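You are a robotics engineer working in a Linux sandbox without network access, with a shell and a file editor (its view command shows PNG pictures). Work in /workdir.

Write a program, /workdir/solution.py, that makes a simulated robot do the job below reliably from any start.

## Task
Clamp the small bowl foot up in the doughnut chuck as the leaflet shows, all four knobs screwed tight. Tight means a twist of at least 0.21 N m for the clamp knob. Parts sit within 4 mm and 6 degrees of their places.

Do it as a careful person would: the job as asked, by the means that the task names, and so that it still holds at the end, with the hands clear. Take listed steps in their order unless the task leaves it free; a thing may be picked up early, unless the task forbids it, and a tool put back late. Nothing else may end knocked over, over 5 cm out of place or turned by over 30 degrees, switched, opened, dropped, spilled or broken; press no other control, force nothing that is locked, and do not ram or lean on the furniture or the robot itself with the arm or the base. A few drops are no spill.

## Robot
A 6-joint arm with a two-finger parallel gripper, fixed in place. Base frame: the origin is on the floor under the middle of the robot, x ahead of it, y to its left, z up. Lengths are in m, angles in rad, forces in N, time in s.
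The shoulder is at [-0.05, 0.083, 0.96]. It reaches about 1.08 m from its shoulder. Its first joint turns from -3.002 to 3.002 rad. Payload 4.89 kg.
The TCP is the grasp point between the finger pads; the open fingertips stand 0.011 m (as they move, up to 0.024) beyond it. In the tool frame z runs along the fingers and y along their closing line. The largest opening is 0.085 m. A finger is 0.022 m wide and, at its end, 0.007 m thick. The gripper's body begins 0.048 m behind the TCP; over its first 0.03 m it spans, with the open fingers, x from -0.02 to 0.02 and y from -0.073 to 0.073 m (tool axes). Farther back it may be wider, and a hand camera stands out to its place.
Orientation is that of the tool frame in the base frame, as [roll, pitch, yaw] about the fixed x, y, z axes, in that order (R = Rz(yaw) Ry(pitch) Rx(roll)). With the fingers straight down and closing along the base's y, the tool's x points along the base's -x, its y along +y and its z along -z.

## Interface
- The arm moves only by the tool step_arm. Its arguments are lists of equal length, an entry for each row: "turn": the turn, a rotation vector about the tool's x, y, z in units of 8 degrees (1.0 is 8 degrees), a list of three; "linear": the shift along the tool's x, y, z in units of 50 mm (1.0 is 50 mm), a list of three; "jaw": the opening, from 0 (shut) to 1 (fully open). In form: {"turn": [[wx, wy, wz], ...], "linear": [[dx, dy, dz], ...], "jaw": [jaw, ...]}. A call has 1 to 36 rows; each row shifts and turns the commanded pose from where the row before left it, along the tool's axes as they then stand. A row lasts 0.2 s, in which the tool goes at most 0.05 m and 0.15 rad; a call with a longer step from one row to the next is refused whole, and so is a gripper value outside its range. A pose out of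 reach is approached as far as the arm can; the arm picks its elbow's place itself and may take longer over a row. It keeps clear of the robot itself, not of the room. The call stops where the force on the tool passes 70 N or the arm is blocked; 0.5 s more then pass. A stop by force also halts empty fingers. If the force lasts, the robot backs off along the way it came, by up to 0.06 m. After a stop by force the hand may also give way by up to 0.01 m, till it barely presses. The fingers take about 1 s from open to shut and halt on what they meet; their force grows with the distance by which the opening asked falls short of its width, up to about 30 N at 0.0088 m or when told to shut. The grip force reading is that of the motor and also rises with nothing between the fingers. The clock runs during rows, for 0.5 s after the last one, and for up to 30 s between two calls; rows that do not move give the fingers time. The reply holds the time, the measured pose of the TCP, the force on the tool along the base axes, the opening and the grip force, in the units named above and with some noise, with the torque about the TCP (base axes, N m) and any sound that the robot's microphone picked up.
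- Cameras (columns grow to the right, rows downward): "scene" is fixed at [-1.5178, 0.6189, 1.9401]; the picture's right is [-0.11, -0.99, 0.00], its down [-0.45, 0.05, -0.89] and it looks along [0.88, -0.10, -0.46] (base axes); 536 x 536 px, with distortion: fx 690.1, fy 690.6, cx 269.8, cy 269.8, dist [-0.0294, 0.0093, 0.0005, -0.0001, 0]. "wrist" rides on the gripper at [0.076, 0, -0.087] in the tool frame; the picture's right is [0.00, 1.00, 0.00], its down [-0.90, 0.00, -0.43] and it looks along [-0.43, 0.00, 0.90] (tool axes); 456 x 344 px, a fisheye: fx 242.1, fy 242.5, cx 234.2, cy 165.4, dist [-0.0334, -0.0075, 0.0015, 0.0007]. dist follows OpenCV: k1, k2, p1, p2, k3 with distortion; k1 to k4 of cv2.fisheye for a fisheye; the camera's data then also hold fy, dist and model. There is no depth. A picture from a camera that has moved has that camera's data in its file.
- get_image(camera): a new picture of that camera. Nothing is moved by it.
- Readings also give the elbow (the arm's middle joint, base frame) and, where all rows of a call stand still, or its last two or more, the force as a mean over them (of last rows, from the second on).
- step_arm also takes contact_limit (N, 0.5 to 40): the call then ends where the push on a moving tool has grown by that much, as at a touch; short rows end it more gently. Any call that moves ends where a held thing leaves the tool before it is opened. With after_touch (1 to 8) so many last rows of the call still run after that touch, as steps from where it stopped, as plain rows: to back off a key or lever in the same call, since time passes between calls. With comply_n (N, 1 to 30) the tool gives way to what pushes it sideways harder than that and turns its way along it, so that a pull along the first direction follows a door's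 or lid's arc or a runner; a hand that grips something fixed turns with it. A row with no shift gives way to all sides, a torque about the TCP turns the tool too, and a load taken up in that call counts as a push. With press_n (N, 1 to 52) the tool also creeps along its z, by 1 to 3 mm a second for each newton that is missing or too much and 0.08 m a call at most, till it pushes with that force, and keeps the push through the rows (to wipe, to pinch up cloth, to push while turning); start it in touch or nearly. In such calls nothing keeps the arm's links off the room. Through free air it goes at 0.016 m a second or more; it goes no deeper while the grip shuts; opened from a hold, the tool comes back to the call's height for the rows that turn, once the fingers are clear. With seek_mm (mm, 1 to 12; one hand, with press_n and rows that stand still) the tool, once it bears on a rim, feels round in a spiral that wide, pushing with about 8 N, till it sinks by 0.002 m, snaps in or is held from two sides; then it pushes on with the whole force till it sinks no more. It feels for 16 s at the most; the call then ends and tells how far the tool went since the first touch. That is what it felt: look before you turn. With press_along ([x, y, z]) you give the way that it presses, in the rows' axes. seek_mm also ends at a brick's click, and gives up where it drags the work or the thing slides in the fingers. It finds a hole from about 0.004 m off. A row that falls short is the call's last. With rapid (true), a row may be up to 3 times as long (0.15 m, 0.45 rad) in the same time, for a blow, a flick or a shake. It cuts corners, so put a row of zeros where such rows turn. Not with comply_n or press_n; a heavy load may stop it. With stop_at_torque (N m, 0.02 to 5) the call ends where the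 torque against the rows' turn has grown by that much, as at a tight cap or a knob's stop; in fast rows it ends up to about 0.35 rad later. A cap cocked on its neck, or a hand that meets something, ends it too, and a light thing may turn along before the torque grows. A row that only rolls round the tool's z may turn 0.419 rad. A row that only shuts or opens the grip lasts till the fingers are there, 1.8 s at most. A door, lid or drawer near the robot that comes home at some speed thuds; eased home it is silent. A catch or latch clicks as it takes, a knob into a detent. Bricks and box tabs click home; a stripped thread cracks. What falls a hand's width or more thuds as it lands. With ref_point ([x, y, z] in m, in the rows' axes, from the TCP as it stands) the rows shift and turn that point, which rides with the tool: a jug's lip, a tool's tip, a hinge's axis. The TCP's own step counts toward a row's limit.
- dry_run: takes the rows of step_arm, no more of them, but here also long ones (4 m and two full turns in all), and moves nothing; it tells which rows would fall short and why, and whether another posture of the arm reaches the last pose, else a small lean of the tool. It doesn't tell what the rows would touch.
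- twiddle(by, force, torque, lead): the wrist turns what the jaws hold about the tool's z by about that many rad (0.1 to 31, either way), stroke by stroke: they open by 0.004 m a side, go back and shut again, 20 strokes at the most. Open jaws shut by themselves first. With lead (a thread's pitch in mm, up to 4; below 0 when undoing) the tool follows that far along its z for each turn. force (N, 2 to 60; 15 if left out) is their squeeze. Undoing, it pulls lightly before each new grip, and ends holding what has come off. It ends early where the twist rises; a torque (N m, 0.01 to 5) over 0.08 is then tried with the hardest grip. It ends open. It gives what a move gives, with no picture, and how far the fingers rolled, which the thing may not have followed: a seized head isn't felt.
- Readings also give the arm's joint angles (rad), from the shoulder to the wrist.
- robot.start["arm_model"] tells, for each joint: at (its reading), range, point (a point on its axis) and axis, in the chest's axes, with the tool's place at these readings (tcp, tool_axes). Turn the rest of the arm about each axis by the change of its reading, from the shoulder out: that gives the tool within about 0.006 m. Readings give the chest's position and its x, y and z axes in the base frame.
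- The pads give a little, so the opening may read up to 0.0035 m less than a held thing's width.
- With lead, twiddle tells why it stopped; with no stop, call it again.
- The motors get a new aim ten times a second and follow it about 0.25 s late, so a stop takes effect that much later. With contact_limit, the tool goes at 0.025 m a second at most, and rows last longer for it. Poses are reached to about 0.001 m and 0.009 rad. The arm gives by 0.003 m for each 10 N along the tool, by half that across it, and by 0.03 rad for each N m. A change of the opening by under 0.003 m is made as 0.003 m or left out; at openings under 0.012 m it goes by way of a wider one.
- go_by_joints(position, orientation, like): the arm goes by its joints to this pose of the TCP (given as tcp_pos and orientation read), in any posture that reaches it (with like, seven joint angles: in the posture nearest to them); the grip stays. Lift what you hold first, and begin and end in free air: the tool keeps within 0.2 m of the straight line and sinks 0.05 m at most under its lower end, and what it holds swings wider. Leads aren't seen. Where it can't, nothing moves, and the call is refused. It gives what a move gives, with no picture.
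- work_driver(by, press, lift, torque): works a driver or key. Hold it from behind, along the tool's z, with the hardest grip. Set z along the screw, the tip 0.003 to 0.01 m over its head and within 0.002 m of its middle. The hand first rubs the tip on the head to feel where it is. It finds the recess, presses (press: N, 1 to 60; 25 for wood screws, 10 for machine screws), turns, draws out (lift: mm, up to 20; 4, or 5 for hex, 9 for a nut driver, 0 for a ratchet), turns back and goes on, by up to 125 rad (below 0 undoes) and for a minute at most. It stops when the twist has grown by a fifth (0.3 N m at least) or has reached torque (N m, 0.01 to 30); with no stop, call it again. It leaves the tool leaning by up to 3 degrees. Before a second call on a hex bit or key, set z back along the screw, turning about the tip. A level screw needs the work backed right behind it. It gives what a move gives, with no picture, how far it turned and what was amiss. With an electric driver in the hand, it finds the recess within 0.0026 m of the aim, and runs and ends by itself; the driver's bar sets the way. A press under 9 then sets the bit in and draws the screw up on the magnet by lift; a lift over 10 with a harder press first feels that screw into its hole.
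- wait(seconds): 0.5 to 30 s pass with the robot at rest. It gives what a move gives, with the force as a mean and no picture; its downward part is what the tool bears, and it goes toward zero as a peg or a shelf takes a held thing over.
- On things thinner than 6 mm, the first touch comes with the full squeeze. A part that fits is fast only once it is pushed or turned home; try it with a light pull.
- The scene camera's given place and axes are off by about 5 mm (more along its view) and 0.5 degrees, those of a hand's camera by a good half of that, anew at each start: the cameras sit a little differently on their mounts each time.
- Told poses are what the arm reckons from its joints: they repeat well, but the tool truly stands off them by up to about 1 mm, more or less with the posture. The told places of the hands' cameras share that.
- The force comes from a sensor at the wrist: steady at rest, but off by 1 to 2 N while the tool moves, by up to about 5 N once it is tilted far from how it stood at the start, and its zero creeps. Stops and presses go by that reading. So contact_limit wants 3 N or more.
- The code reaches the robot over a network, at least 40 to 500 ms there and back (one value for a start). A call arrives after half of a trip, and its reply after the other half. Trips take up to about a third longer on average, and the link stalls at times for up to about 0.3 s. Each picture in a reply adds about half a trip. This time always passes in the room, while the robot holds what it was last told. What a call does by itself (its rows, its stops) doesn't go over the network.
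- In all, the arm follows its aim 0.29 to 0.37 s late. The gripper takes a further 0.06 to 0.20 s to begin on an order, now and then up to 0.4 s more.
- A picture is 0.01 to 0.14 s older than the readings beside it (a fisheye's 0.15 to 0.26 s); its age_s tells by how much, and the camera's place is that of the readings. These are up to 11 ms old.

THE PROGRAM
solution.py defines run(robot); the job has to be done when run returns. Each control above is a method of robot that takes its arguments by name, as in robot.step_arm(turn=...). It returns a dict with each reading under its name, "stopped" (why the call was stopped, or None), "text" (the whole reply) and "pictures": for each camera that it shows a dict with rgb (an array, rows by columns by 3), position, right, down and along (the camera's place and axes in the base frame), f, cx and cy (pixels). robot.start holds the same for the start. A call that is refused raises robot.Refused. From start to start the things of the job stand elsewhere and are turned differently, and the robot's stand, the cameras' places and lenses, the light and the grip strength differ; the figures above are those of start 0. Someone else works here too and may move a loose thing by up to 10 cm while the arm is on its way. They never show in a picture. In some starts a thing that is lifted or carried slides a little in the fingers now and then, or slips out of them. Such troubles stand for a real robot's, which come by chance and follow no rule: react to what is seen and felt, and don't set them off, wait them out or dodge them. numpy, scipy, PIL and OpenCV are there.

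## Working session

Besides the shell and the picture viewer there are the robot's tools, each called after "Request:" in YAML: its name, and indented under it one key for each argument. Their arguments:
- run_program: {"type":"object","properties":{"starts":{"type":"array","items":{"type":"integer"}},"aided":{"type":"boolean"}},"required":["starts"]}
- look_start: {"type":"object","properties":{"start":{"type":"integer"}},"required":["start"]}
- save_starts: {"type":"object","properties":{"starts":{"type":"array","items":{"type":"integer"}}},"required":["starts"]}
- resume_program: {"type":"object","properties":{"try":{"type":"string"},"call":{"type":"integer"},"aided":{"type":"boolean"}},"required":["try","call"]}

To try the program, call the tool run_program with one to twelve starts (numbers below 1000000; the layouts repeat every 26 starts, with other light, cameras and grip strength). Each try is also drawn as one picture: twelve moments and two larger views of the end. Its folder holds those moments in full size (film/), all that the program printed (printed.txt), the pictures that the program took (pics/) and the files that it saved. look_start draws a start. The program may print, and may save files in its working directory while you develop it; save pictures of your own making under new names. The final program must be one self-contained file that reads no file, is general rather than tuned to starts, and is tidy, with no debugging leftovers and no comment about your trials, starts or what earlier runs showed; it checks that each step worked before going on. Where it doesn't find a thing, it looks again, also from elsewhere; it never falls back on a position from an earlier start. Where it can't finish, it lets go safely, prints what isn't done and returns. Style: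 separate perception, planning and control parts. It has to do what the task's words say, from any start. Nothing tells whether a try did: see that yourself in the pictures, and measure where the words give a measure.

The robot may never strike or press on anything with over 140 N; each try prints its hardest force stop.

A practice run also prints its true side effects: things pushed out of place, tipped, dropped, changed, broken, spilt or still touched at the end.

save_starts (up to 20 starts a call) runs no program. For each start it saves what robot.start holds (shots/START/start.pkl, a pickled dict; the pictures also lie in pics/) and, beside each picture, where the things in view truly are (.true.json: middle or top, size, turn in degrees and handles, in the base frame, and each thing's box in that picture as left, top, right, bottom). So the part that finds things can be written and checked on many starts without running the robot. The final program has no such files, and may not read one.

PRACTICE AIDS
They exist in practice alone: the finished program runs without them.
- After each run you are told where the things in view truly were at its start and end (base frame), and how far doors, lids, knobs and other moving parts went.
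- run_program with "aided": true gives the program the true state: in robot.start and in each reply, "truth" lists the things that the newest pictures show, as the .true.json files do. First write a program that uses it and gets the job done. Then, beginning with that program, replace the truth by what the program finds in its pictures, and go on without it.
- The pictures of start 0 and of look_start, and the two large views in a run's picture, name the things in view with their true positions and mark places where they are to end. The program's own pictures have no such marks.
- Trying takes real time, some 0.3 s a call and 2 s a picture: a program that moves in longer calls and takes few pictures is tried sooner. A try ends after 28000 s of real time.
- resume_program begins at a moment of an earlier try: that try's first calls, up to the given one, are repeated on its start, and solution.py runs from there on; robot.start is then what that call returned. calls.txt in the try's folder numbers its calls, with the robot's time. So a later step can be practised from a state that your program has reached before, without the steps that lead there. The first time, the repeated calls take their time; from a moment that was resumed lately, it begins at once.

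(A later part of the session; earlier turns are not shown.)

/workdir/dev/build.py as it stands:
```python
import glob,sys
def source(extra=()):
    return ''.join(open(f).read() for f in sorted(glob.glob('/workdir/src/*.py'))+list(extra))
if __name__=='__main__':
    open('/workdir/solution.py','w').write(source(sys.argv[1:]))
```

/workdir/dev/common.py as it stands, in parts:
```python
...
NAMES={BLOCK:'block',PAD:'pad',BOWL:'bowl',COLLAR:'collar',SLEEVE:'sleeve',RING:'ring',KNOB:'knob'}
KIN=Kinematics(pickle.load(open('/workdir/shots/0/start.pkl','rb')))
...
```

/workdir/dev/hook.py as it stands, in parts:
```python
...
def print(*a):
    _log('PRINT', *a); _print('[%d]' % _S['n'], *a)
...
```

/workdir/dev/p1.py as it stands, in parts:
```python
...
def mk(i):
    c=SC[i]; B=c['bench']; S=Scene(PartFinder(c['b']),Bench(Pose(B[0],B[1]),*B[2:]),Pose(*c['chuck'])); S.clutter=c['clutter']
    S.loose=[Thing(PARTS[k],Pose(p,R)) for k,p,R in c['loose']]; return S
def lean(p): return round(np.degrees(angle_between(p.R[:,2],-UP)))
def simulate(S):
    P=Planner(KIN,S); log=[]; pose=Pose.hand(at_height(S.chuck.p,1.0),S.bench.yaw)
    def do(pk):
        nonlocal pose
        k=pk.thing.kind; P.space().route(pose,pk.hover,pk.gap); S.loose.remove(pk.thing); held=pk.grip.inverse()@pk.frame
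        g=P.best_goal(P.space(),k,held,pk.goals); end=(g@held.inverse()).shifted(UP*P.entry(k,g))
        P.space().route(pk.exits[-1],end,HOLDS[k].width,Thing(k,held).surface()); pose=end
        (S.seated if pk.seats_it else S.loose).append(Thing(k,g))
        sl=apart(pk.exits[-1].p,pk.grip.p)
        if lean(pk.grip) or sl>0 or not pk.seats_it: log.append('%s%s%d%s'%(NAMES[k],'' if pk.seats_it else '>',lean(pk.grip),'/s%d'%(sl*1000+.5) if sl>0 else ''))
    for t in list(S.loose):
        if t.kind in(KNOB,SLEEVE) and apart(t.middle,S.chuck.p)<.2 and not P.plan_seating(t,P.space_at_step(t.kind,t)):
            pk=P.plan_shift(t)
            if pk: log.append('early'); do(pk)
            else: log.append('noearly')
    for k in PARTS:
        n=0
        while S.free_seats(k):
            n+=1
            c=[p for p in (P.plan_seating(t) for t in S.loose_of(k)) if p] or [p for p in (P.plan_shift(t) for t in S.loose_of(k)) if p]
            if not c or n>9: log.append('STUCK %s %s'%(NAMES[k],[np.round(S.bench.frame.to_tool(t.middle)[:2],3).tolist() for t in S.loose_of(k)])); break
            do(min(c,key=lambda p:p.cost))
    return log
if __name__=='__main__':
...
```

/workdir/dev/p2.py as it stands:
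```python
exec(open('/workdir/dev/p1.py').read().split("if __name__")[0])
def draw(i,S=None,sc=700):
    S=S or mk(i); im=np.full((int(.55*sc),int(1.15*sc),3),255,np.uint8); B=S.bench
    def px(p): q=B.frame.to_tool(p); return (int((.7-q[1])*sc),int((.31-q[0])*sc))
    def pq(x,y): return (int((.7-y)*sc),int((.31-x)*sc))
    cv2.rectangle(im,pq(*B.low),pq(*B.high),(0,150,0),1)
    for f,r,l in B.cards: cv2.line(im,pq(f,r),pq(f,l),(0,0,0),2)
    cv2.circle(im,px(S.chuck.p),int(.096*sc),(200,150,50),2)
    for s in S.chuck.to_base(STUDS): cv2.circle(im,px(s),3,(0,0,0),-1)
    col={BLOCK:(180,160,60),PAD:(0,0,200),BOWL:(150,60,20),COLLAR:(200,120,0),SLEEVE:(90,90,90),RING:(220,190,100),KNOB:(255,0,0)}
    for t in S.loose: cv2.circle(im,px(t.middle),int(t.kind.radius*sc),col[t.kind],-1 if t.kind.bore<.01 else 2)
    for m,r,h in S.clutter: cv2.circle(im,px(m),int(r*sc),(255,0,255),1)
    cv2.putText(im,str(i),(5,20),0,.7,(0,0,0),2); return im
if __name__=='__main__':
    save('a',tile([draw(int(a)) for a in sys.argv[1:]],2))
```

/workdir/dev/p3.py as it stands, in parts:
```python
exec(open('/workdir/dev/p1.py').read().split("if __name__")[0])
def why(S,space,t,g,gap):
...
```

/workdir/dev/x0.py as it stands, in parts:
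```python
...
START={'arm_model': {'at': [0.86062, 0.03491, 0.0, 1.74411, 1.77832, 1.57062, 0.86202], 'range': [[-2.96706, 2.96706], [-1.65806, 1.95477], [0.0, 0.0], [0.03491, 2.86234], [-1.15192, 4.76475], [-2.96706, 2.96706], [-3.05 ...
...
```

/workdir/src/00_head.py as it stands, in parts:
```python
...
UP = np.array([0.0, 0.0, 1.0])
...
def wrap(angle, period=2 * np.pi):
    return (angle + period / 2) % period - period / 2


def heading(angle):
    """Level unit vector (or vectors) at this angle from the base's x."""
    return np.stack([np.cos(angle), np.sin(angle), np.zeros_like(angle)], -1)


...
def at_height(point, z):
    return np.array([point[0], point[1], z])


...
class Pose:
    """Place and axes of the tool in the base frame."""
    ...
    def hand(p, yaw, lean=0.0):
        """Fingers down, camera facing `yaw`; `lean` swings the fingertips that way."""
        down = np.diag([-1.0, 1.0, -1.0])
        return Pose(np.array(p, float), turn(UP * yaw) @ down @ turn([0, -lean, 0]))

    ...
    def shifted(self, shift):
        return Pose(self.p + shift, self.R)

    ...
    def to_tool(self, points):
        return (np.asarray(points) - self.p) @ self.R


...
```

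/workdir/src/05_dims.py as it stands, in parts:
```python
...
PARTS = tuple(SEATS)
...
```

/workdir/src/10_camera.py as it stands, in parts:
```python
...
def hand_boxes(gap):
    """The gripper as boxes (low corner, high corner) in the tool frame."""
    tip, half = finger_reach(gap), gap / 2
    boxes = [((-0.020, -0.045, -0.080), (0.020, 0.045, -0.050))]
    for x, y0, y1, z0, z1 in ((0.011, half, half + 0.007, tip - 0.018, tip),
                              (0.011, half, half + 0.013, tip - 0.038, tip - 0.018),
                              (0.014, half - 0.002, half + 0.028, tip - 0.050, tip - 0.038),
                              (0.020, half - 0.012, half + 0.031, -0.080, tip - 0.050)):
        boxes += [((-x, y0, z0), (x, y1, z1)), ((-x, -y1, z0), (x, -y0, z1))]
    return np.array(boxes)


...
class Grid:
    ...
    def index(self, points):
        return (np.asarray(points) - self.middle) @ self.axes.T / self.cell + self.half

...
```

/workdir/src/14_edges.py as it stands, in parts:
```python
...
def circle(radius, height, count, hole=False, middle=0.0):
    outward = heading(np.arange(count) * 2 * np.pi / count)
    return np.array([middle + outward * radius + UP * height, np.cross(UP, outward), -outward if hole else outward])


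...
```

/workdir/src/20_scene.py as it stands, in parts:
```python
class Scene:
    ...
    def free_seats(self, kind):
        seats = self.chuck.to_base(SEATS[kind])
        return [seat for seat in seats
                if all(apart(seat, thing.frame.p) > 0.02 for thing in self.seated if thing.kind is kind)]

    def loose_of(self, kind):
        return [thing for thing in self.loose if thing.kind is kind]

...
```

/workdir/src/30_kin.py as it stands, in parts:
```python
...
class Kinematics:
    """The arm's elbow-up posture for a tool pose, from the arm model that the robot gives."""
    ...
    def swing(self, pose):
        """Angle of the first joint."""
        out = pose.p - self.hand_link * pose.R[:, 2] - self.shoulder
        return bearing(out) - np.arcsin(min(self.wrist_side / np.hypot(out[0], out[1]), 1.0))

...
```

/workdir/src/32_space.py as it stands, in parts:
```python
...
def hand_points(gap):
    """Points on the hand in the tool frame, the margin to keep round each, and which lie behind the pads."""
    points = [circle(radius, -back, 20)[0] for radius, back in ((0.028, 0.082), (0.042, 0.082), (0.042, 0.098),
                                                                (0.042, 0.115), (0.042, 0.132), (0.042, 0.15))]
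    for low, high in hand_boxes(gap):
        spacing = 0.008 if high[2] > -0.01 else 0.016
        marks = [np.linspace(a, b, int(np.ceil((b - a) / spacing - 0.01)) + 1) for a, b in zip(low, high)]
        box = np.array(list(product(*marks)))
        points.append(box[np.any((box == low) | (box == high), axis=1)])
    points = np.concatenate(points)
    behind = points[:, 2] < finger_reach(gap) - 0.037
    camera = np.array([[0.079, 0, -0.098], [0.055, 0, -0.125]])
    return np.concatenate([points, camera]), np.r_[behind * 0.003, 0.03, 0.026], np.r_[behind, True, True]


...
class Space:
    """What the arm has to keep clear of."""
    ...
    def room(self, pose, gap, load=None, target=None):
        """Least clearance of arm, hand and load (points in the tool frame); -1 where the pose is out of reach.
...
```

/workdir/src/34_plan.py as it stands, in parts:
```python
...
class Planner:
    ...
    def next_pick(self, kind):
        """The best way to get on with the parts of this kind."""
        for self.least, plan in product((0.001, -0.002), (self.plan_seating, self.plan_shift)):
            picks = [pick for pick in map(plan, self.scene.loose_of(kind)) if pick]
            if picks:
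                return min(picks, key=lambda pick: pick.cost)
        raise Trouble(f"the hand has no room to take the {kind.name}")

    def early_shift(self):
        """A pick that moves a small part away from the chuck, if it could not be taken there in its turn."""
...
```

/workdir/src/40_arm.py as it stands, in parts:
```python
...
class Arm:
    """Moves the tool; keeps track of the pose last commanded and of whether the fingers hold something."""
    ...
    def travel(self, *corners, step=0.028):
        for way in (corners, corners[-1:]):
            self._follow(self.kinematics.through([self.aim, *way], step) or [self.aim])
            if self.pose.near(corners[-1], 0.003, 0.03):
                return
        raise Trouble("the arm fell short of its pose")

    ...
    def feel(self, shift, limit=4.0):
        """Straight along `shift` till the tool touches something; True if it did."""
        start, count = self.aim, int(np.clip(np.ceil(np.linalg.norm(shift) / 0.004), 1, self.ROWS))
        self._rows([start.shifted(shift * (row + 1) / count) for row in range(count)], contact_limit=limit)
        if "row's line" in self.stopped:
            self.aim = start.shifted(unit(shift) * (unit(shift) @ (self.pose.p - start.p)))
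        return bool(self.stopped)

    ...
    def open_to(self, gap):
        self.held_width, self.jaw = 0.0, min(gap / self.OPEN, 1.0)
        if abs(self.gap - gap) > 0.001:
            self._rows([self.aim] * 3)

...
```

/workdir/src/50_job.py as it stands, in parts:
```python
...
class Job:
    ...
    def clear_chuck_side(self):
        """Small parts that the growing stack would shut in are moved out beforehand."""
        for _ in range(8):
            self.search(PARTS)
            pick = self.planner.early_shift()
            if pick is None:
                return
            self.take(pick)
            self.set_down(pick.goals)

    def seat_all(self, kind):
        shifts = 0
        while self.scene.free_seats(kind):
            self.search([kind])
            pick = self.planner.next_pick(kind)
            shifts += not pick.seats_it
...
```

```bash
cd /workdir; cut -c1-210 runs/018_start22/log.txt | grep -v "   step [0-9]*  \[" 
```

```text
  2    3.2 LOOK 0 survey
  4    7.1 LOOK 1 survey
  6   11.4 LOOK 2 survey
  8   15.8 LOOK 3 survey
 10   20.1 LOOK 4 survey
 12   24.6 LOOK 5 survey
 14   27.9 LOOK 6 survey
 14   27.9 SURVEY [0.5855 0.3763 0.796 ] [ 0.0013  0.0005  0.0008  0.001   0.0024 -0.0008] missing ['stop sleeve']
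 16   38.1 LOOK 7 search
 16   38.1 TAKE clamp knob [-0.11   0.076  0.009] tilt 0 lean 0 yaw -30 seats False cost -0.0078
 19   45.5 LOOK 8 take
 19   45.5 ADJ [ 1.4 -0.   0. ] fit-true [0.9 0.1 0. ] tilt 0 yaw 0.0
 21   50.9    step 18 {'contact_limit': 6} [0.4565 0.353  0.7968] gap 0.0437 F [ 0.6 -0.1  0.3] in row 14: the force on the tool changed by as much as was asked; t   
 22   53.0 PRINT Trying again: the hand touched something on its way.
 25   58.7 LOOK 9 search
 25   58.7 TAKE clamp knob [-0.109  0.074  0.009] tilt 0 lean 12 yaw -60 seats False cost -0.0028
 28   67.3 LOOK 10 take
 28   67.3 ADJ [0.1 0.4 0. ] fit-true [ 1.  -0.4  0. ] tilt 0 yaw 0.0
 30   73.9    step 18 {'contact_limit': 6} [0.4532 0.3527 0.7698] gap 0.0439 F [ 0.2 -0.4  0.5]    
 32   77.8    step 6 {'contact_limit': 15} [0.4531 0.3526 0.7895] gap 0.0315 F [ 0.1 -0.6 -0.5]    
 34   79.6 LOOK 11 check_load
 34   79.6 HELD clamp knob moved [ 1.8  1.3 -4.4] hits 29 share 0.85 tilt 5.3 yaw 0.1 fit-true [-1.5  1.4  4.2] tilt 0 yaw 0.0
 36   86.8    step 9 {'contact_limit': 4} [0.3001 0.5986 0.771 ] gap 0.0315 F [-0.1 -0.3  0.8] in row 9: the force on the tool changed by as much as was asked; th   
 36   86.8 LOWER True 5.1 mm
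 38   90.9    step 7 {'contact_limit': 10} [0.3001 0.5985 0.795 ] gap 0.0437 F [-0.3 -0.3 -0.8]    
 38   90.9 TAKE centring block [-0.001 -0.184  0.02 ] tilt 0 lean 0 yaw -0 seats True cost -0.0100
 40   98.9 LOOK 12 take
 40   98.9 ADJ [ 2.4 -0.2  0. ] fit-true [0.5 0.2 0. ] tilt 0 yaw -42.0
 42  105.3    step 18 {'contact_limit': 6} [0.7184 0.2455 0.794 ] gap 0.0437 F [-0.1 -0.6  0.6]    
 44  109.1    step 6 {'contact_limit': 15} [0.7179 0.2453 0.8131] gap 0.0320 F [ 0.1 -0.8 -1.7]    
 46  111.0 LOOK 13 check_load
 46  111.0 HELD centring block moved [-0.2 -0.5 -0.6] hits 32 share 1.00 tilt 1.5 yaw -0.0 fit-true [0.2 0.9 0.6] tilt 0 yaw -42.0
 48  115.4 LOOK 14 check_load
 48  115.4 HELD centring block moved [ 0.6  0.1 -0.1] hits 15 share 0.47 tilt 0.2 yaw -0.0 fit-true [-0.3  0.5  0.6] tilt 2 yaw -42.0
 52  125.7    step 24 {'contact_limit': 4} [0.5859 0.3769 0.85  ] gap 0.0320 F [ 0.6 -0.6  0.5] in row 24: the force on the tool changed by as much as was asked; t   
 52  125.7 LOWER True 0.4 mm
 54  132.9    step 23 {'contact_limit': 10} [0.5847 0.3756 0.9422] gap 0.0439 F [ 0.2 -0.7 -0.5]    
 55  132.9 LOOK 15 confirm
 55  132.9 SEATED centring block off [-0.1 -0.4  0.5] hits 7 share 0.11 tilt 0.2 yaw 0.0 fit-true [ 0.5 -0.1  0.5] tilt 0 yaw -42.0
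 55  132.9 TAKE rim pad [0.058 0.457 0.004] tilt 0 lean 0 yaw -0 seats True cost -0.0100
 58  141.2 LOOK 16 take
 58  141.2 ADJ [1.  0.5 0. ] fit-true [0.4 0.6 0. ] tilt 0 yaw -101.0
 60  147.6    step 18 {'contact_limit': 6} [0.2633 0.7797 0.768 ] gap 0.0308 F [ 0.4 -1.   0.4]    
 62  151.5    step 6 {'contact_limit': 15} [0.2632 0.7797 0.7884] gap 0.0191 F [ 0.2 -0.4 -1. ]    
 64  153.3 LOOK 17 check_load
 64  153.3 HELD rim pad moved [-2.  -1.8 -0.1] hits 63 share 0.76 tilt 0.5 yaw 0.0 fit-true [ 0.9 -0.2  0.4] tilt 0 yaw -100.0
 66  159.8 LOOK 18 check_load
 66  159.8 HELD rim pad moved [-0.5 -0.4  0.7] hits 65 share 0.78 tilt 0.6 yaw 0.1 fit-true [ 1.1 -0.  -1.4] tilt 0 yaw -100.0
 68  166.8    step 25 {'contact_limit': 4} [0.5435 0.4155 0.84  ] gap 0.0191 F [-0.4 -0.6  0.2] in row 22: the force on the tool changed by as much as was asked; t   
 68  166.8 LOWER True 13.5 mm
 69  168.1    step 2 {'contact_limit': 15} [0.5437 0.4151 0.8445] gap 0.0191 F [ 0.2 -0.5 -0.4]    
 71  174.7    step 20 {'contact_limit': 10} [0.5432 0.4157 0.9225] gap 0.0265 F [ 0.1 -1.  -0.2]    
 72  174.7 LOOK 19 confirm
 72  174.7 SEATED rim pad off [-0.6 -0.  -0.5] hits 70 share 0.88 tilt 0.3 yaw 0.0 fit-true [ 1.   0.3 -0.5] tilt 0 yaw -100.0
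 72  174.7 TAKE bowl [-0.146 -0.075  0.03 ] tilt 0 lean 0 yaw -0 seats True cost -0.0100
 75  180.5 LOOK 20 take
 75  180.5 ADJ [ 0.6 -0.6  0. ] fit-true [0.5 0.4 0. ] tilt 0 yaw 68.0
 77  187.0    step 18 {'contact_limit': 6} [0.5365 0.2199 0.81  ] gap 0.0564 F [ 0.  -0.5 -0.4]    
 79  190.8    step 6 {'contact_limit': 15} [0.5363 0.2197 0.8305] gap 0.0439 F [ 0.8 -0.5 -2.1]    
 81  192.7 LOOK 21 check_load
 81  192.7 HELD bowl moved [-0.6  0.5 -0.7] hits 56 share 0.89 tilt 1.5 yaw -0.0 fit-true [0.1 1.  0.7] tilt 0 yaw 68.0
 83  196.9 LOOK 22 check_load
 83  196.9 HELD bowl moved [ 0.1 -0.2 -0.2] hits 52 share 0.83 tilt 0.2 yaw -0.1 fit-true [0.4 0.1 1.1] tilt 2 yaw 68.0
 85  204.2    step 23 {'contact_limit': 4} [0.5855 0.3759 0.8744] gap 0.0439 F [ 0.  -0.1 -0.4] in row 23: the force on the tool changed by as much as was asked; t   
 85  204.2 LOWER True 1.0 mm
 87  210.8    step 21 {'contact_limit': 10} [0.5844 0.3758 0.9568] gap 0.0559 F [ 0.5 -0.7 -1.2]    
 88  210.8 LOOK 23 confirm
 88  210.8 SEATED bowl off [-2.8 -2.7  0.8] hits 88 share 0.98 tilt 7.5 yaw -0.2 fit-true [-2.2 -2.4  0.8] tilt 0 yaw 68.0
 88  210.8 TAKE cork collar [-0.137  0.472  0.004] tilt 0 lean 0 yaw -0 seats True cost -0.0100
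 91  219.3 LOOK 24 take
 91  219.3 ADJ [0.8 0.2 0. ] fit-true [ 0.3 -0.2  0. ] tilt 0 yaw -43.0
 93  225.7    step 18 {'contact_limit': 6} [0.133  0.6347 0.7668] gap 0.0352 F [0.2 0.  0.2]    
 95  229.8    step 6 {'contact_limit': 15} [0.1327 0.6347 0.7871] gap 0.0228 F [ 0.4 -0.4 -0.9]    
 97  231.6 LOOK 25 check_load
 97  231.6 HELD cork collar moved [-1.9 -1.5  1.6] hits 44 share 0.86 tilt 2.0 yaw -0.1 fit-true [ 1.6  0.1 -1.5] tilt 0 yaw -43.0
 99  238.5 LOOK 26 check_load
 99  238.5 HELD cork collar moved [ 0.8  0.2 -1.5] hits 41 share 0.89 tilt 0.9 yaw -0.1 fit-true [ 1.1 -0.1 -0.2] tilt 2 yaw -43.0
101  242.8    step 11 {'contact_limit': 4} [0.5625 0.3995 0.8889] gap 0.0228 F [ 0.5 -0.2  0.6] in row 9: the force on the tool changed by as much as was asked; th   
101  242.8 LOWER True 11.5 mm
102  243.8    step 1 {'contact_limit': 15} [0.5625 0.3995 0.8889] gap 0.0228 F [ 0.7 -0.5  0. ]    
104  247.7    step 7 {'contact_limit': 10} [0.5622 0.3996 0.9161] gap 0.0297 F [ 0.4 -0.3 -0.8]    
105  247.7 LOOK 27 confirm
105  247.7 SEATED cork collar off [-0.4  1.  -0.3] hits 53 share 0.72 tilt 2.7 yaw -0.0 fit-true [ 0.2  0.4 -0.3] tilt 0 yaw -46.0
105  247.7 TAKE stop sleeve [-0.113 -0.285  0.031] tilt 0 lean 0 yaw -0 seats True cost -0.0100
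108  255.7 LOOK 28 take
108  255.7 ADJ [-0.3  0.7  0. ] fit-true [0.4 0.3 0. ] tilt 0 yaw -37.0
110  262.1    step 18 {'contact_limit': 6} [0.7082 0.0963 0.8052] gap 0.0297 F [ 0.6 -0.2  0.4]    
112  266.0    step 6 {'contact_limit': 15} [0.7074 0.0963 0.8248] gap 0.0189 F [ 0.3 -0.2 -0.9]    
114  267.8 LOOK 29 check_load
114  267.8 HELD stop sleeve moved [ 2.2 -0.6 -0.6] hits 12 share 0.67 tilt 2.6 yaw -0.0 fit-true [-1.3 -0.6  0.8] tilt 0 yaw -37.0
116  272.0 LOOK 30 check_load
116  272.0 HELD stop sleeve moved [ 2.1 -0.6  0.6] hits 13 share 0.72 tilt 4.4 yaw 15.0 fit-true [-1.1 -0.9 -1.2] tilt 0 yaw -22.0
118  279.5    step 25 {'contact_limit': 4} [0.586  0.2974 0.8623] gap 0.0189 F [ 0.   0.2 -1.1] in row 25: the force on the tool changed by as much as was asked; t   
118  279.5 LOWER True 0.9 mm
120  286.8    step 23 {'contact_limit': 10} [0.5866 0.2973 0.9548] gap 0.0308 F [ 0.3 -0.2 -1. ]    
121  286.8 LOOK 31 confirm
121  286.8 SEATED stop sleeve off [ 1.2 -1.4  0.5] hits 32 share 0.50 tilt 2.5 yaw 15.0 fit-true [ 0.8 -1.1  0.5] tilt 0 yaw -22.0
121  286.8 TAKE stop sleeve [-0.099 -0.222  0.031] tilt 0 lean 0 yaw -0 seats True cost -0.0100
123  291.3 LOOK 32 take
123  291.3 ADJ [ 0.1 -0.6  0. ] fit-true [-0.1  0.   0. ] tilt 0 yaw 78.0
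125  297.7    step 18 {'contact_limit': 6} [0.6732 0.1489 0.8057] gap 0.0308 F [ 0.6  0.1 -0.4]    
127  301.6    step 6 {'contact_limit': 15} [0.6729 0.1488 0.8251] gap 0.0189 F [ 0.4 -0.6 -1.7]    
129  303.4 LOOK 33 check_load
129  303.4 HELD stop sleeve moved [-1.1 -0.   1.9] hits 13 share 0.93 tilt 1.9 yaw -0.0 fit-true [ 0.4  0.5 -2.2] tilt 0 yaw 78.0
131  309.1 LOOK 34 check_load
131  309.1 HELD stop sleeve moved [-0.2 -0.3  0.5] hits 15 share 0.88 tilt 1.6 yaw 14.9 fit-true [-0.1  0.1 -0.6] tilt 0 yaw 93.0
133  316.8    step 25 {'contact_limit': 4} [0.5865 0.4552 0.8619] gap 0.0189 F [ 0.4 -0.2  0. ] in row 25: the force on the tool changed by as much as was asked; t   
133  316.8 LOWER True 0.2 mm
135  324.1    step 23 {'contact_limit': 10} [0.586  0.455  0.9541] gap 0.0308 F [ 0.6  0.  -1.7]    
136  324.1 LOOK 35 confirm
136  324.1 SEATED stop sleeve off [ 1.1 -1.9 -1.5] hits 31 share 0.48 tilt 4.0 yaw 15.0 fit-true [ 0.7 -1.5 -1.5] tilt 0 yaw 93.0
136  324.1 TAKE stop sleeve [ 0.099 -0.206  0.031] tilt 0 lean 0 yaw -0 seats True cost -0.0100
138  328.9 LOOK 36 take
138  328.9 ADJ [0.5 0.3 0. ] fit-true [0.3 0.8 0. ] tilt 0 yaw 51.0
140  335.3    step 18 {'contact_limit': 6} [0.8029 0.3012 0.8057] gap 0.0308 F [ 0.4 -0.8 -0.7]    
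142  339.3    step 6 {'contact_limit': 15} [0.8028 0.3013 0.825 ] gap 0.0189 F [ 0.2 -0.5 -1.5]    
144  341.2 LOOK 37 check_load
144  341.2 HELD stop sleeve moved [ 0.7 -0.7  1.4] hits 15 share 0.88 tilt 4.0 yaw -0.1 fit-true [-0.1 -0.3 -2.1] tilt 0 yaw 51.0
146  344.7 LOOK 38 check_load
146  344.7 HELD stop sleeve moved [ 0.5 -0.6  1.5] hits 15 share 0.88 tilt 4.1 yaw -15.0 fit-true [-0.4  0.2 -2.1] tilt 1 yaw 36.0
148  352.3    step 25 {'contact_limit': 4} [0.6658 0.3757 0.8616] gap 0.0189 F [ 0.3 -0.6 -0.1] in row 25: the force on the tool changed by as much as was asked; t   
148  352.3 LOWER True -0.2 mm
150  359.7    step 24 {'contact_limit': 10} [0.6653 0.3756 0.9529] gap 0.0308 F [ 0.  -0.2 -1.5]    
151  359.7 LOOK 39 confirm
151  359.7 SEATED stop sleeve off [ 0.3 -1.1 -0.1] hits 36 share 0.56 tilt 1.1 yaw -15.0 fit-true [ 0.9 -0.7 -0.1] tilt 0 yaw 36.0
151  359.7 TAKE stop sleeve [ 0.171 -0.242  0.031] tilt 0 lean 0 yaw -0 seats True cost -0.0100
153  363.8 LOOK 40 take
153  363.8 ADJ [0.5 0.2 0. ] fit-true [0.5 0.3 0. ] tilt 0 yaw -124.0
155  370.1    step 18 {'contact_limit': 6} [0.8792 0.327  0.8041] gap 0.0308 F [-0.1 -0.2 -0.6]    
157  374.0    step 6 {'contact_limit': 15} [0.879  0.327  0.8241] gap 0.0189 F [ 0.2 -0.4 -1.4]    
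159  375.8 LOOK 41 check_load
159  375.8 HELD stop sleeve moved [-0.5 -0.7  2.2] hits 14 share 1.00 tilt 2.2 yaw -0.0 fit-true [ 1.4  0.4 -2.3] tilt 1 yaw -124.0
161  381.1 LOOK 42 check_load
161  381.1 HELD stop sleeve moved [-0.9 -0.1  3.4] hits 13 share 0.93 tilt 3.3 yaw -14.9 fit-true [ 1.3  0.7 -4.1] tilt 1 yaw -139.0
163  388.7    step 25 {'contact_limit': 4} [0.5072 0.3759 0.8596] gap 0.0189 F [ 0.3 -0.2  0.1] in row 25: the force on the tool changed by as much as was asked; t   
163  388.7 LOWER True -0.3 mm
165  396.1    step 24 {'contact_limit': 10} [0.5069 0.3755 0.9503] gap 0.0308 F [ 0.6 -0.7 -1.1]    
166  396.1 LOOK 43 confirm
166  396.1 SEATED stop sleeve off [-0.4 -0.4 -0.5] hits 34 share 0.53 tilt 0.7 yaw -15.0 fit-true [ 0.2 -0.1 -0.5] tilt 0 yaw -139.0
166  396.1 TAKE clamp ring [0.036 0.225 0.006] tilt 0 lean 0 yaw 0 seats True cost -0.0100
169  402.7 LOOK 44 take
169  402.7 ADJ [ 0.2 -0.4  0. ] fit-true [0.7 0.2 0. ] tilt 0 yaw -45.0
171  409.1    step 18 {'contact_limit': 6} [0.4074 0.6045 0.7619] gap 0.0725 F [ 0.8 -0.4 -0.4]    
173  413.0    step 6 {'contact_limit': 15} [0.4079 0.6041 0.7816] gap 0.0596 F [ 0.9 -0.6 -3.4]    
175  414.8 LOOK 45 check_load
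175  414.8 HELD clamp ring moved [-0.2  0.2 -0.2] hits 94 share 0.67 tilt 0.2 yaw 0.1 fit-true [0.2 0.8 0.9] tilt 0 yaw -45.0
177  419.7 LOOK 46 check_load
177  419.7 HELD clamp ring moved [-0.6 -0.2  5.6] hits 116 share 0.77 tilt 0.9 yaw 0.8 fit-true [1.1 0.5 0.6] tilt 1 yaw -44.0
179  424.2    step 9 {'contact_limit': 4} [0.5415 0.4194 0.8852] gap 0.0596 F [ 0.4 -0.1 -1.8] in row 9: the force on the tool changed by as much as was asked; th   
179  424.2 LOWER True 0.7 mm
181  428.3    step 8 {'contact_limit': 10} [0.5408 0.4197 0.9146] gap 0.0644 F [ 0.4 -0.5 -1.4]    
182  428.3 LOOK 47 confirm
182  428.3 SEATED clamp ring off [-0.  -0.8  0.3] hits 124 share 0.67 tilt 0.3 yaw 0.0 fit-true [0.5 0.6 0.3] tilt 0 yaw -45.0
182  428.3 TAKE clamp knob [-0.127  0.359  0.009] tilt 0 lean 0 yaw -0 seats True cost -0.0100
185  435.2 LOOK 48 take
185  435.2 ADJ [-0.6  0.2  0. ] fit-true [1.2 0.6 0. ] tilt 0 yaw -60.0
187  441.6    step 18 {'contact_limit': 6} [0.2407 0.5393 0.7686] gap 0.0432 F [ 0.3 -0.6 -0.7]    
189  445.6    step 6 {'contact_limit': 15} [0.2405 0.5391 0.7882] gap 0.0315 F [ 0.4 -0.6 -1. ]    
191  447.5 LOOK 49 check_load
191  447.5 HELD clamp knob moved [ 1.9 -0.3 -5.2] hits 31 share 0.86 tilt 7.5 yaw -0.3 fit-true [-1.2 -1.2  4.7] tilt 0 yaw -60.0
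191  447.5 PRINT Trying again: the hand has no room to put the clamp knob down.
191  447.5 PRINT Trying elsewhere: the hand has no room to put the clamp knob down.
191  447.5 PRINT Trying elsewhere: the hand has no room to put the clamp knob down.
191  447.5 PRINT Trying elsewhere: the hand has no room to put the clamp knob down.
191  447.5 PRINT Stopped: no place to put the clamp knob down. Not done: clamp knob.
```

View /workdir/runs/018_start22/film.png

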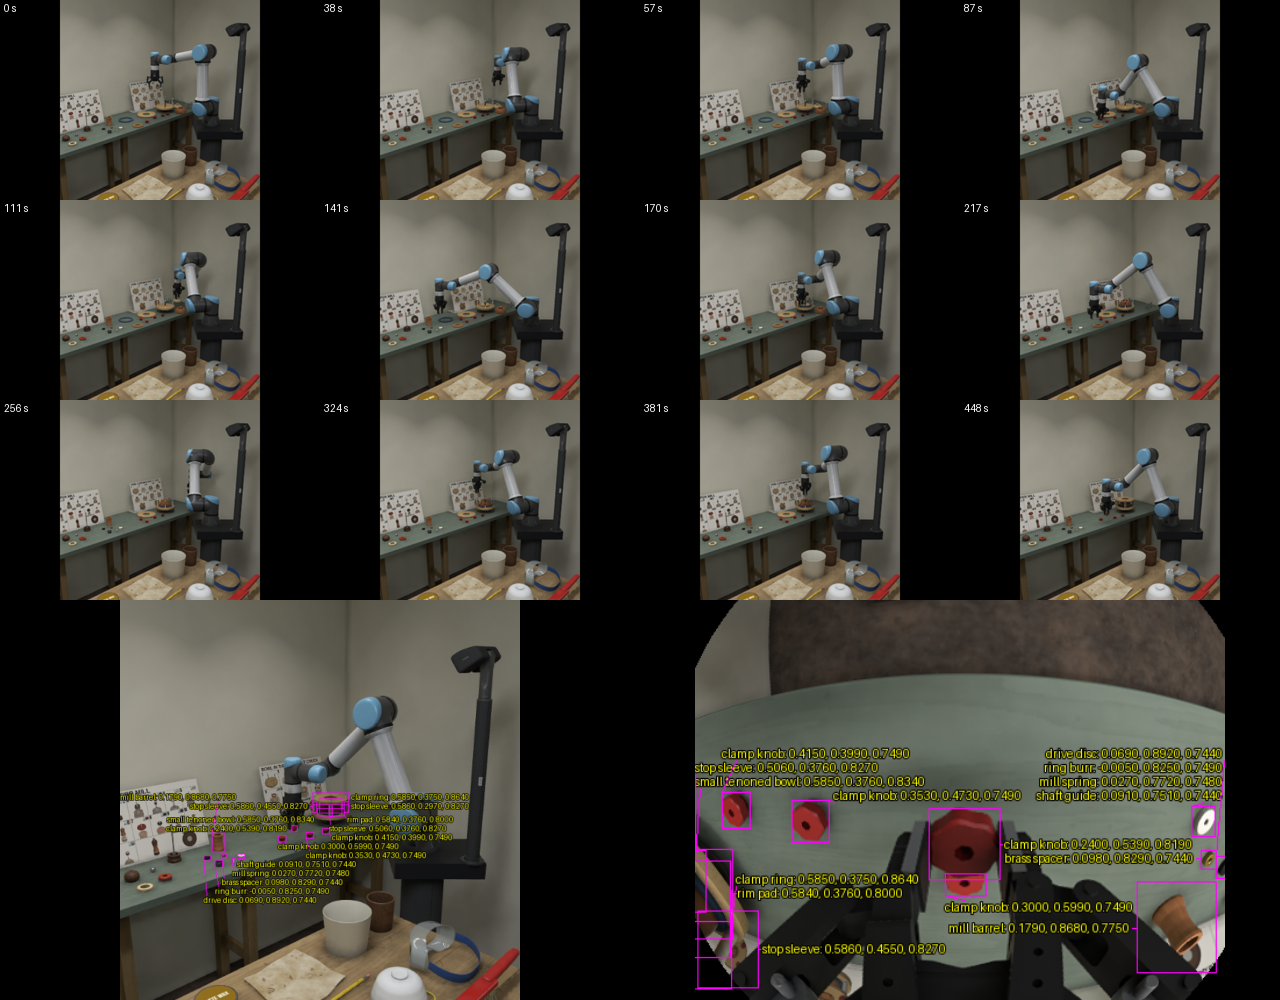

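```bash
cd /workdir; grep -o "^START=.*" dev/x0.py > dev/x3.py; cat >> dev/x3.py <<'EOF'
def run(robot):
    a=Arm(robot,Kinematics(START)); S=np.array([.5065,.3763,.88]); out=np.array([-1.,0,0])
    a.travel(Pose(at_height(a.aim.p,.95),a.aim.R)); a.open_to(0.0)
    for ang in (0,20,45,70,90,120,150,180,-20,-45,-90,-135):
        row=[]
        for r in (.045,.05,.055,.06,.067,.075)+((.09,.105) if abs(ang)>110 else ()):
            yaw=np.radians(-ang); p=S+out*r
            top=Pose.hand(at_height(p,.92),yaw)
            a.travel(Pose(at_height(a.aim.p,.92),a.aim.R),top,top.shifted(-UP*.085))
            hit=a.feel(-UP*(.835-.77),3)
            row.append('%.0f:%s'%(r*1000,'%.0f'%((.88-a.pose.p[2])*1000) if hit else '-'))
            if not hit and abs(ang)<110: break
        print('stud at',ang,'deg from -x',' '.join(row))
EOF
python3 dev/build.py dev/x3.py
```

```text
(no output)
```

Request:
resume_program:
  try: "018_start22"
  call: 38
  aided: true

```text
start 22: the program crashed; ended at 194 s after 29 calls; force stops 1, the hardest at 70 N; side effects: none; picture: runs/019_start22/film.png
truly, at the start (base frame, m): centring block middle [0.717, 0.245, 0.76], turned -42.0 degrees; rim pad middle [0.303, 0.739, 0.744], turned -101.0 degrees; small tenoned bowl middle [0.536, 0.219, 0.77], turned 68.0 degrees; cork collar middle [0.155, 0.612, 0.744], turned -43.0 degrees; clamp ring middle [0.451, 0.56, 0.746], turned -45.0 degrees; stop sleeve middle [0.707, 0.096, 0.771], turned -37.0 degrees; stop sleeve middle [0.878, 0.327, 0.771], turned -124.0 degrees; stop sleeve middle [0.802, 0.301, 0.771], turned 51.0 degrees; stop sleeve middle [0.673, 0.149, 0.771], turned 78.0 degrees; clamp knob middle [0.455, 0.352, 0.749], turned 0.0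 degrees; clamp knob middle [0.415, 0.399, 0.749], turned 17.0 degrees; clamp knob middle [0.353, 0.473, 0.749], turned 133.0 degrees; clamp knob middle [0.239, 0.539, 0.749], turned -60.0 degrees
truly, at the end (base frame, m): centring block middle [0.717, 0.245, 0.76], turned -42.0 degrees; rim pad middle [0.303, 0.739, 0.744], turned -101.0 degrees; small tenoned bowl middle [0.536, 0.219, 0.77], turned 68.0 degrees; cork collar middle [0.155, 0.612, 0.744], turned -43.0 degrees; clamp ring middle [0.451, 0.56, 0.746], turned -45.0 degrees; stop sleeve middle [0.878, 0.327, 0.771], turned -124.0 degrees; stop sleeve middle [0.802, 0.301, 0.771], turned 51.0 degrees; stop sleeve middle [0.673, 0.149, 0.771], turned 78.0 degrees; clamp knob middle [0.3, 0.599, 0.749], turned 58.0 degrees; clamp knob middle [0.415, 0.399, 0.749], turned 17.0 degrees; clamp knob middle [0.353, 0.473, 0.749], turned 133.0 degrees; clamp knob middle [0.239, 0.539, 0.749], turned -60.0 degrees; doughnut chuck leaflet middle [0.685, 0.569, 0.887], turned -45.0 degrees
stud at 0 deg from -x 45:83 50:83 55:83 60:-
stud at 20 deg from -x 45:83 50:83 55:83 60:-
stud at 45 deg from -x 45:105 50:-
stud at 70 deg from -x 45:68 50:109 55:-
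Traceback (most recent call last):
  File "solution.py", line 1703, in run
    a.travel(Pose(at_height(a.aim.p,.92),a.aim.R),top,top.shifted(-UP*.085))
    ~~~~~~~~^^^^^^^^^^^^^^^^^^^^^^^^^^^^^^^^^^^^^^^^^^^^^^^^^^^^^^^^^^^^^^^^
  File "solution.py", line 1339, in travel
    self._follow(self.kinematics.through([self.aim, *way], step) or [self.aim])
    ~~~~~~~~~~~~^^^^^^^^^^^^^^^^^^^^^^^^^^^^^^^^^^^^^^^^^^^^^^^^^^^^^^^^^^^^^^^
  File "solution.py", line 1331, in _follow
    raise Trouble(f"the arm was {self.stopped}")
<run_path>.Trouble: the arm was stopped in row 16: the force on the tool passed its limit at 70 N (the readings are from after the stop); the commanded pose is now the measured one
```

```bash
cd /workdir; grep -o "^START=.*" dev/x0.py > dev/x3.py; cat >> dev/x3.py <<'EOF'
def run(robot):
    a=Arm(robot,Kinematics(START)); S=np.array([.5065,.3763,.88]); out=np.array([-1.,0,0])
    a.travel(Pose(at_height(a.aim.p,.95),a.aim.R))
    def probe(x,y):
        r=np.hypot(x,y); yaw=-np.arctan2(y,-x); top=Pose.hand(at_height(S+out*r,.912),yaw)
        assert np.allclose(top.to_tool(S)[:2],(x,y),atol=1e-6)
        a.travel(Pose(at_height(a.aim.p,.912),a.aim.R),top)
        hit=a.feel(-UP*(.912-.77),3)
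        return '%.0f'%((.88-a.pose.p[2])*1000) if hit else '-'
    def line(gap,pts):
        row=[]
        for x,y in pts:
            h=probe(x/1000,y/1000); row.append('(%d,%d):%s'%(x,y,h))
            if h=='-': break
        print('gap',gap,' '.join(row))
    for gap in (.019,.031,.044,.072):
        a.travel(Pose(at_height(a.aim.p,.912),a.aim.R)); a.open_to(gap); h=int(gap*500)
        line(gap,[(0,y) for y in range(h+14,95,4)])
        if gap in(.031,.044):
            line(gap,[(-16,y) for y in range(h+14,95,6)])
            line(gap,[(-22,y) for y in range(h+14,95,6)])
    a.travel(Pose(at_height(a.aim.p,.912),a.aim.R)); a.open_to(.031)
    line(.031,[(x,0) for x in (-28,-34,-40,-55,-57,-59)])
    line(.031,[(-48,y) for y in (20,23,26,29,32)]); line(.031,[(-48,-y) for y in (14,20,23,26,29,32)])
    line(.031,[(x,36) for x in (-26,-30,-34,-38)])
    line(.031,[(x,0) for x in (28,34,40,50,60,70,80,90,96,102,108,114)])
    line(.031,[(75,y) for y in (15,20,25,30,35,40,45,50,60)])
    line(.031,[(75,-y) for y in (15,20,25,30,35,40,45,50,60)])
    line(.031,[(45,y) for y in (15,20,25,30,35,40,45,50)])
    a.travel(Pose(at_height(a.aim.p,.95),a.aim.R))
EOF
python3 dev/build.py dev/x3.py
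```

```text
(no output)
```

Request:
resume_program:
  try: "018_start22"
  call: 38
  aided: true

```text
start 22: the program crashed; ended at 1000 s after 216 calls; force stops 3, the hardest at 70 N; side effects: none; picture: runs/020_start22/film.png
truly, at the start (base frame, m): centring block middle [0.717, 0.245, 0.76], turned -42.0 degrees; rim pad middle [0.303, 0.739, 0.744], turned -101.0 degrees; small tenoned bowl middle [0.536, 0.219, 0.77], turned 68.0 degrees; cork collar middle [0.155, 0.612, 0.744], turned -43.0 degrees; clamp ring middle [0.451, 0.56, 0.746], turned -45.0 degrees; stop sleeve middle [0.707, 0.096, 0.771], turned -37.0 degrees; stop sleeve middle [0.878, 0.327, 0.771], turned -124.0 degrees; stop sleeve middle [0.802, 0.301, 0.771], turned 51.0 degrees; stop sleeve middle [0.673, 0.149, 0.771], turned 78.0 degrees; clamp knob middle [0.455, 0.352, 0.749], turned 0.0 degrees; clamp knob middle [0.415, 0.399, 0.749], turned 17.0 degrees; clamp knob middle [0.353, 0.473, 0.749], turned 133.0 degrees; clamp knob middle [0.239, 0.539, 0.749], turned -60.0 degrees
truly, at the end (base frame, m): centring block middle [0.717, 0.245, 0.76], turned -42.0 degrees; rim pad middle [0.303, 0.739, 0.744], turned -101.0 degrees; small tenoned bowl middle [0.536, 0.219, 0.77], turned 68.0 degrees; cork collar middle [0.155, 0.612, 0.744], turned -43.0 degrees; clamp ring middle [0.451, 0.56, 0.746], turned -45.0 degrees; stop sleeve middle [0.707, 0.096, 0.771], turned -37.0 degrees; stop sleeve middle [0.878, 0.327, 0.771], turned -124.0 degrees; stop sleeve middle [0.802, 0.301, 0.771], turned 51.0 degrees; stop sleeve middle [0.673, 0.149, 0.771], turned 78.0 degrees; clamp knob middle [0.3, 0.599, 0.749], turned 58.0 degrees; clamp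 knob middle [0.415, 0.4, 0.749], turned 18.0 degrees; clamp knob middle [0.353, 0.473, 0.749], turned 133.0 degrees; clamp knob middle [0.239, 0.539, 0.749], turned -60.0 degrees; doughnut chuck leaflet middle [0.685, 0.569, 0.887], turned -45.0 degrees
gap 0.019 (0,23):-19 (0,27):-12 (0,31):15 (0,35):17 (0,39):19 (0,43):22 (0,47):38 (0,51):37 (0,55):43 (0,59):49 (0,63):61 (0,67):77 (0,71):97 (0,75):97 (0,79):97 (0,83):97 (0,87):97 (0,91):98
gap 0.031 (0,29):-18 (0,33):-13 (0,37):16 (0,41):18 (0,45):20 (0,49):23 (0,53):39 (0,57):44 (0,61):58 (0,65):69 (0,69):70 (0,73):98 (0,77):98 (0,81):98 (0,85):-
gap 0.031 (-16,29):28 (-16,35):60 (-16,41):33 (-16,47):78 (-16,53):103 (-16,59):99 (-16,65):-
gap 0.031 (-22,29):60 (-22,35):61 (-22,41):98 (-22,47):102 (-22,53):104 (-22,59):106 (-22,65):-
gap 0.044 (0,36):-16 (0,40):17 (0,44):18 (0,48):21 (0,52):22 (0,56):25 (0,60):42 (0,64):57 (0,68):82 (0,72):100 (0,76):100 (0,80):-
gap 0.044 (-16,36):62 (-16,42):62 (-16,48):41 (-16,54):101 (-16,60):104 (-16,66):107 (-16,72):-
gap 0.044 (-22,36):62 (-22,42):63 (-22,48):101 (-22,54):103 (-22,60):106 (-22,66):-
gap 0.072 (0,50):-10 (0,54):-4 (0,58):25 (0,62):27 (0,66):29 (0,70):31 (0,74):-
gap 0.031 (-28,0):84 (-34,0):83 (-40,0):83 (-55,0):83 (-57,0):-
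gap 0.031 (-48,20):84 (-48,23):-
gap 0.031 (-48,-14):83 (-48,-20):-
gap 0.031 (-26,36):99 (-30,36):102 (-34,36):105 (-38,36):107
gap 0.031 (28,0):101 (34,0):103 (40,0):-
Traceback (most recent call last):
  File "solution.py", line 1721, in run
    line(.031,[(75,y) for y in (15,20,25,30,35,40,45,50,60)])
    ~~~~^^^^^^^^^^^^^^^^^^^^^^^^^^^^^^^^^^^^^^^^^^^^^^^^^^^^^
  File "solution.py", line 1707, in line
    h=probe(x/1000,y/1000); row.append('(%d,%d):%s'%(x,y,h))
  File "solution.py", line 1701, in probe
    a.travel(Pose(at_height(a.aim.p,.912),a.aim.R),top)
    ~~~~~~~~^^^^^^^^^^^^^^^^^^^^^^^^^^^^^^^^^^^^^^^^^^^
  File "solution.py", line 1342, in travel
    raise Trouble("the arm fell short of its pose")
<run_path>.Trouble: the arm fell short of its pose
```

```bash
cd /workdir; python3 - <<'EOF'
s=open('dev/x3.py').read()
s=s.replace("out=np.array([-1.,0,0])","out=heading(np.radians(160))").replace("yaw=-np.arctan2(y,-x)","yaw=np.radians(-20)-np.arctan2(y,-x)")
s=s[:s.index("    for gap in (.019")]+'''    a.open_to(.019)
    global_stop=0
    for pts in ([(x,0) for x in (50,)],[(60,0)],[(x,0) for x in (70,80,90,96,102,108,114)],[(80,y) for y in (12,17,22,27,32,38,45)],[(80,-y) for y in (12,17,22,27,32,38,45)]):
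        line(.019,pts)
    a.travel(Pose(at_height(a.aim.p,.95),a.aim.R))
'''
s=s.replace(".912-.77",".912-.787")
open('dev/x3.py','w').write(s)
EOF
python3 dev/build.py dev/x3.py
```

```text
(no output)
```

Request:
resume_program:
  try: "018_start22"
  call: 38
  aided: true

```text
start 22: the program ran to its end; ended at 199 s after 23 calls; force stops 0; side effects: none; picture: runs/021_start22/film.png
truly, at the start (base frame, m): centring block middle [0.717, 0.245, 0.76], turned -42.0 degrees; rim pad middle [0.303, 0.739, 0.744], turned -101.0 degrees; small tenoned bowl middle [0.536, 0.219, 0.77], turned 68.0 degrees; cork collar middle [0.155, 0.612, 0.744], turned -43.0 degrees; clamp ring middle [0.451, 0.56, 0.746], turned -45.0 degrees; stop sleeve middle [0.707, 0.096, 0.771], turned -37.0 degrees; stop sleeve middle [0.878, 0.327, 0.771], turned -124.0 degrees; stop sleeve middle [0.802, 0.301, 0.771], turned 51.0 degrees; stop sleeve middle [0.673, 0.149, 0.771], turned 78.0 degrees; clamp knob middle [0.455, 0.352, 0.749], turned 0.0 degrees; clamp knob middle [0.415, 0.399, 0.749], turned 17.0 degrees; clamp knob middle [0.353, 0.473, 0.749], turned 133.0 degrees; clamp knob middle [0.239, 0.539, 0.749], turned -60.0 degrees
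truly, at the end (base frame, m): centring block middle [0.717, 0.245, 0.76], turned -42.0 degrees; rim pad middle [0.303, 0.739, 0.744], turned -101.0 degrees; small tenoned bowl middle [0.536, 0.219, 0.77], turned 68.0 degrees; cork collar middle [0.155, 0.612, 0.744], turned -43.0 degrees; clamp ring middle [0.451, 0.56, 0.746], turned -45.0 degrees; stop sleeve middle [0.878, 0.327, 0.771], turned -124.0 degrees; stop sleeve middle [0.802, 0.301, 0.771], turned 51.0 degrees; stop sleeve middle [0.673, 0.149, 0.771], turned 78.0 degrees; clamp knob middle [0.3, 0.599, 0.749], turned 58.0 degrees; clamp knob middle [0.415, 0.399, 0.749], turned 17.0 degrees; clamp knob middle [0.353, 0.473, 0.749], turned 133.0 degrees; clamp knob middle [0.239, 0.539, 0.749], turned -60.0 degrees; doughnut chuck leaflet middle [0.685, 0.569, 0.887], turned -45.0 degrees
gap 0.019 (50,0):-
gap 0.019 (60,0):-
gap 0.019 (70,0):89 (80,0):84 (90,0):83 (96,0):-
gap 0.019 (80,12):85 (80,17):-
gap 0.019 (80,-12):84 (80,-17):-
```

```bash
cd /workdir; export OMP_NUM_THREADS=1 OPENBLAS_NUM_THREADS=1
python3 - <<'EOF'
p='/workdir/src/10_camera.py'; s=open(p).read()
old=s[s.index("    boxes = [((-0.020"):s.index("        boxes += [((-x, y0")]
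new='''    boxes = [((-0.020, -0.045, -0.098), (0.020, 0.045, -0.050))]
    for x, y0, y1, z0, z1 in ((0.011, half, half + 0.009, tip - 0.005, tip),
                              (0.011, half, half + 0.014, tip - 0.039, tip - 0.005),
                              (0.014, half - 0.002, half + 0.031, -0.050, tip - 0.039),
                              (0.020, half - 0.012, half + 0.012, -0.050, tip - 0.050),
                              (0.011, 0.045, max(0.066, half + 0.031), -0.085, -0.042)):
'''
s=s.replace(old,new); open(p,'w').write(s)
p='/workdir/src/32_space.py'; s=open(p).read()
old=s[s.index("    points = [circle(radius"):s.index("        spacing =")]
new='''    points = [circle(0.039, -back, 20)[0] for back in (0.1, 0.117, 0.134, 0.15)]
    plug = np.array([(-0.053, -0.018, -0.115), (-0.02, 0.018, -0.083)])
    for low, high in [*hand_boxes(gap), plug]:
'''
s=s.replace(old,new).replace("[[0.079, 0, -0.098], [0.055, 0, -0.125]]","[[0.08, 0, -0.097], [0.055, 0, -0.122]]").replace("0.03, 0.026]","0.02, 0.022]").replace("behind * 0.003","behind * 0.002")
open(p,'w').write(s)
p='/workdir/dev/p1.py'; s=open(p).read()
old=s[s.index("    for t in list(S.loose):"):s.index("    return log")]
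new='''    for _ in range(8):
        pk=P.early_shift()
        if not pk: break
        log.append('early'); do(pk)
    for k in PARTS:
        n=0
        while S.free_seats(k):
            n+=1
            try: pk=P.next_pick(k)
            except Trouble: pk=None
            if not pk or n>9: log.append('STUCK %s %s'%(NAMES[k],[np.round(S.bench.frame.to_tool(t.middle)[:2],3).tolist() for t in S.loose_of(k)])); break
            do(pk)
'''
s=s.replace(old,new).replace("if sl>0 else ''))","if sl>0 else '')+'!'*(P.least<0))").replace("if lean(pk.grip) or","if P.least<0 or lean(pk.grip) or")
open(p,'w').write(s)
EOF
(python3 dev/p1.py $(seq 0 12) > /tmp/a.txt &  python3 dev/p1.py $(seq 13 25) > /tmp/b.txt; wait); cat /tmp/a.txt /tmp/b.txt
```

```text
0 12s early knob>0 early knob>12/s20 bowl0/s20 sleeve12 sleeve24/s20
1 11s early knob>0 sleeve12 sleeve24
2 11s bowl0/s20 ring0/s40
3 9s sleeve24 sleeve24 ring0/s20
4 13s early knob>12 sleeve35
5 11s early knob>0 sleeve35
6 13s early knob>12 sleeve12
7 5s TROUBLE no clear way for the arm
8 10s block12/s20 sleeve12 sleeve12 ring0/s40
9 11s block24 sleeve12 ring0/s20
10 16s early knob>0 pad>35! sleeve12 sleeve24
11 12s early knob>24/s20 sleeve12 ring0/s20
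12 12s block12 bowl0/s20 sleeve12
13 13s block12 sleeve12 ring0/s20
14 9s sleeve12 sleeve24
15 13s block>35 sleeve12 sleeve12 sleeve24 ring0/s20
16 10s early knob>24/s20 early knob>0 block24 sleeve12 sleeve12
17 10s block>35 pad>12 sleeve12 sleeve24 sleeve24
18 12s sleeve12 sleeve12/s20! ring0/s40
19 11s early knob>12 sleeve12 sleeve12 ring0/s40
20 9s early knob>12 sleeve12 sleeve24
21 13s early knob>0 bowl12 sleeve12 sleeve12
22 11s early knob>12
23 10s early knob>0 sleeve12 sleeve12
24 10s early knob>0 sleeve12 sleeve12 sleeve24 ring0/s40
25 10s block>35 sleeve12 sleeve12 ring0/s40
```

```bash
cd /workdir; export OMP_NUM_THREADS=1 OPENBLAS_NUM_THREADS=1
cat > dev/p3.py <<'EOF'
exec(open('/workdir/dev/p1.py').read().split("if __name__")[0])
_r=Space.route
def route(s,a,b,gap,load=None):
    try: return _r(s,a,b,gap,load)
    except Trouble:
        for q in (a,b): print(s.bench.frame.to_tool(q.p),np.degrees(wrap(q.yaw-s.bench.yaw)),lean(q),s.room(q,gap,load),[round(s.room(q.shifted(UP*z),gap,load),4) for z in (.01,.02,.04,.06,.1)], np.degrees(wrap(q.yaw-KIN.swing(q))))
        raise
Space.route=route
simulate(mk(7))
EOF
python3 dev/p3.py 2>&1 | grep -v "^  "; python3 dev/p2.py 7 10
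```

```text
[ 0.2249 -0.1871  0.1338] 0.04609100745240675 12 0.0035422152002478353 [np.float64(0.0035), np.float64(0.0035), np.float64(0.0035), np.float64(0.0035), np.float64(0.0035)] 25.824734194356687
[0.0479 0.0513 0.2118] 30.033391551382298 12 0.009049973902174371 [np.float64(0.0184), np.float64(0.0283), np.float64(0.0481), np.float64(0.0681), np.float64(0.108)] 44.72260812434508
Traceback (most recent call last):
Trouble: no clear way for the arm
```

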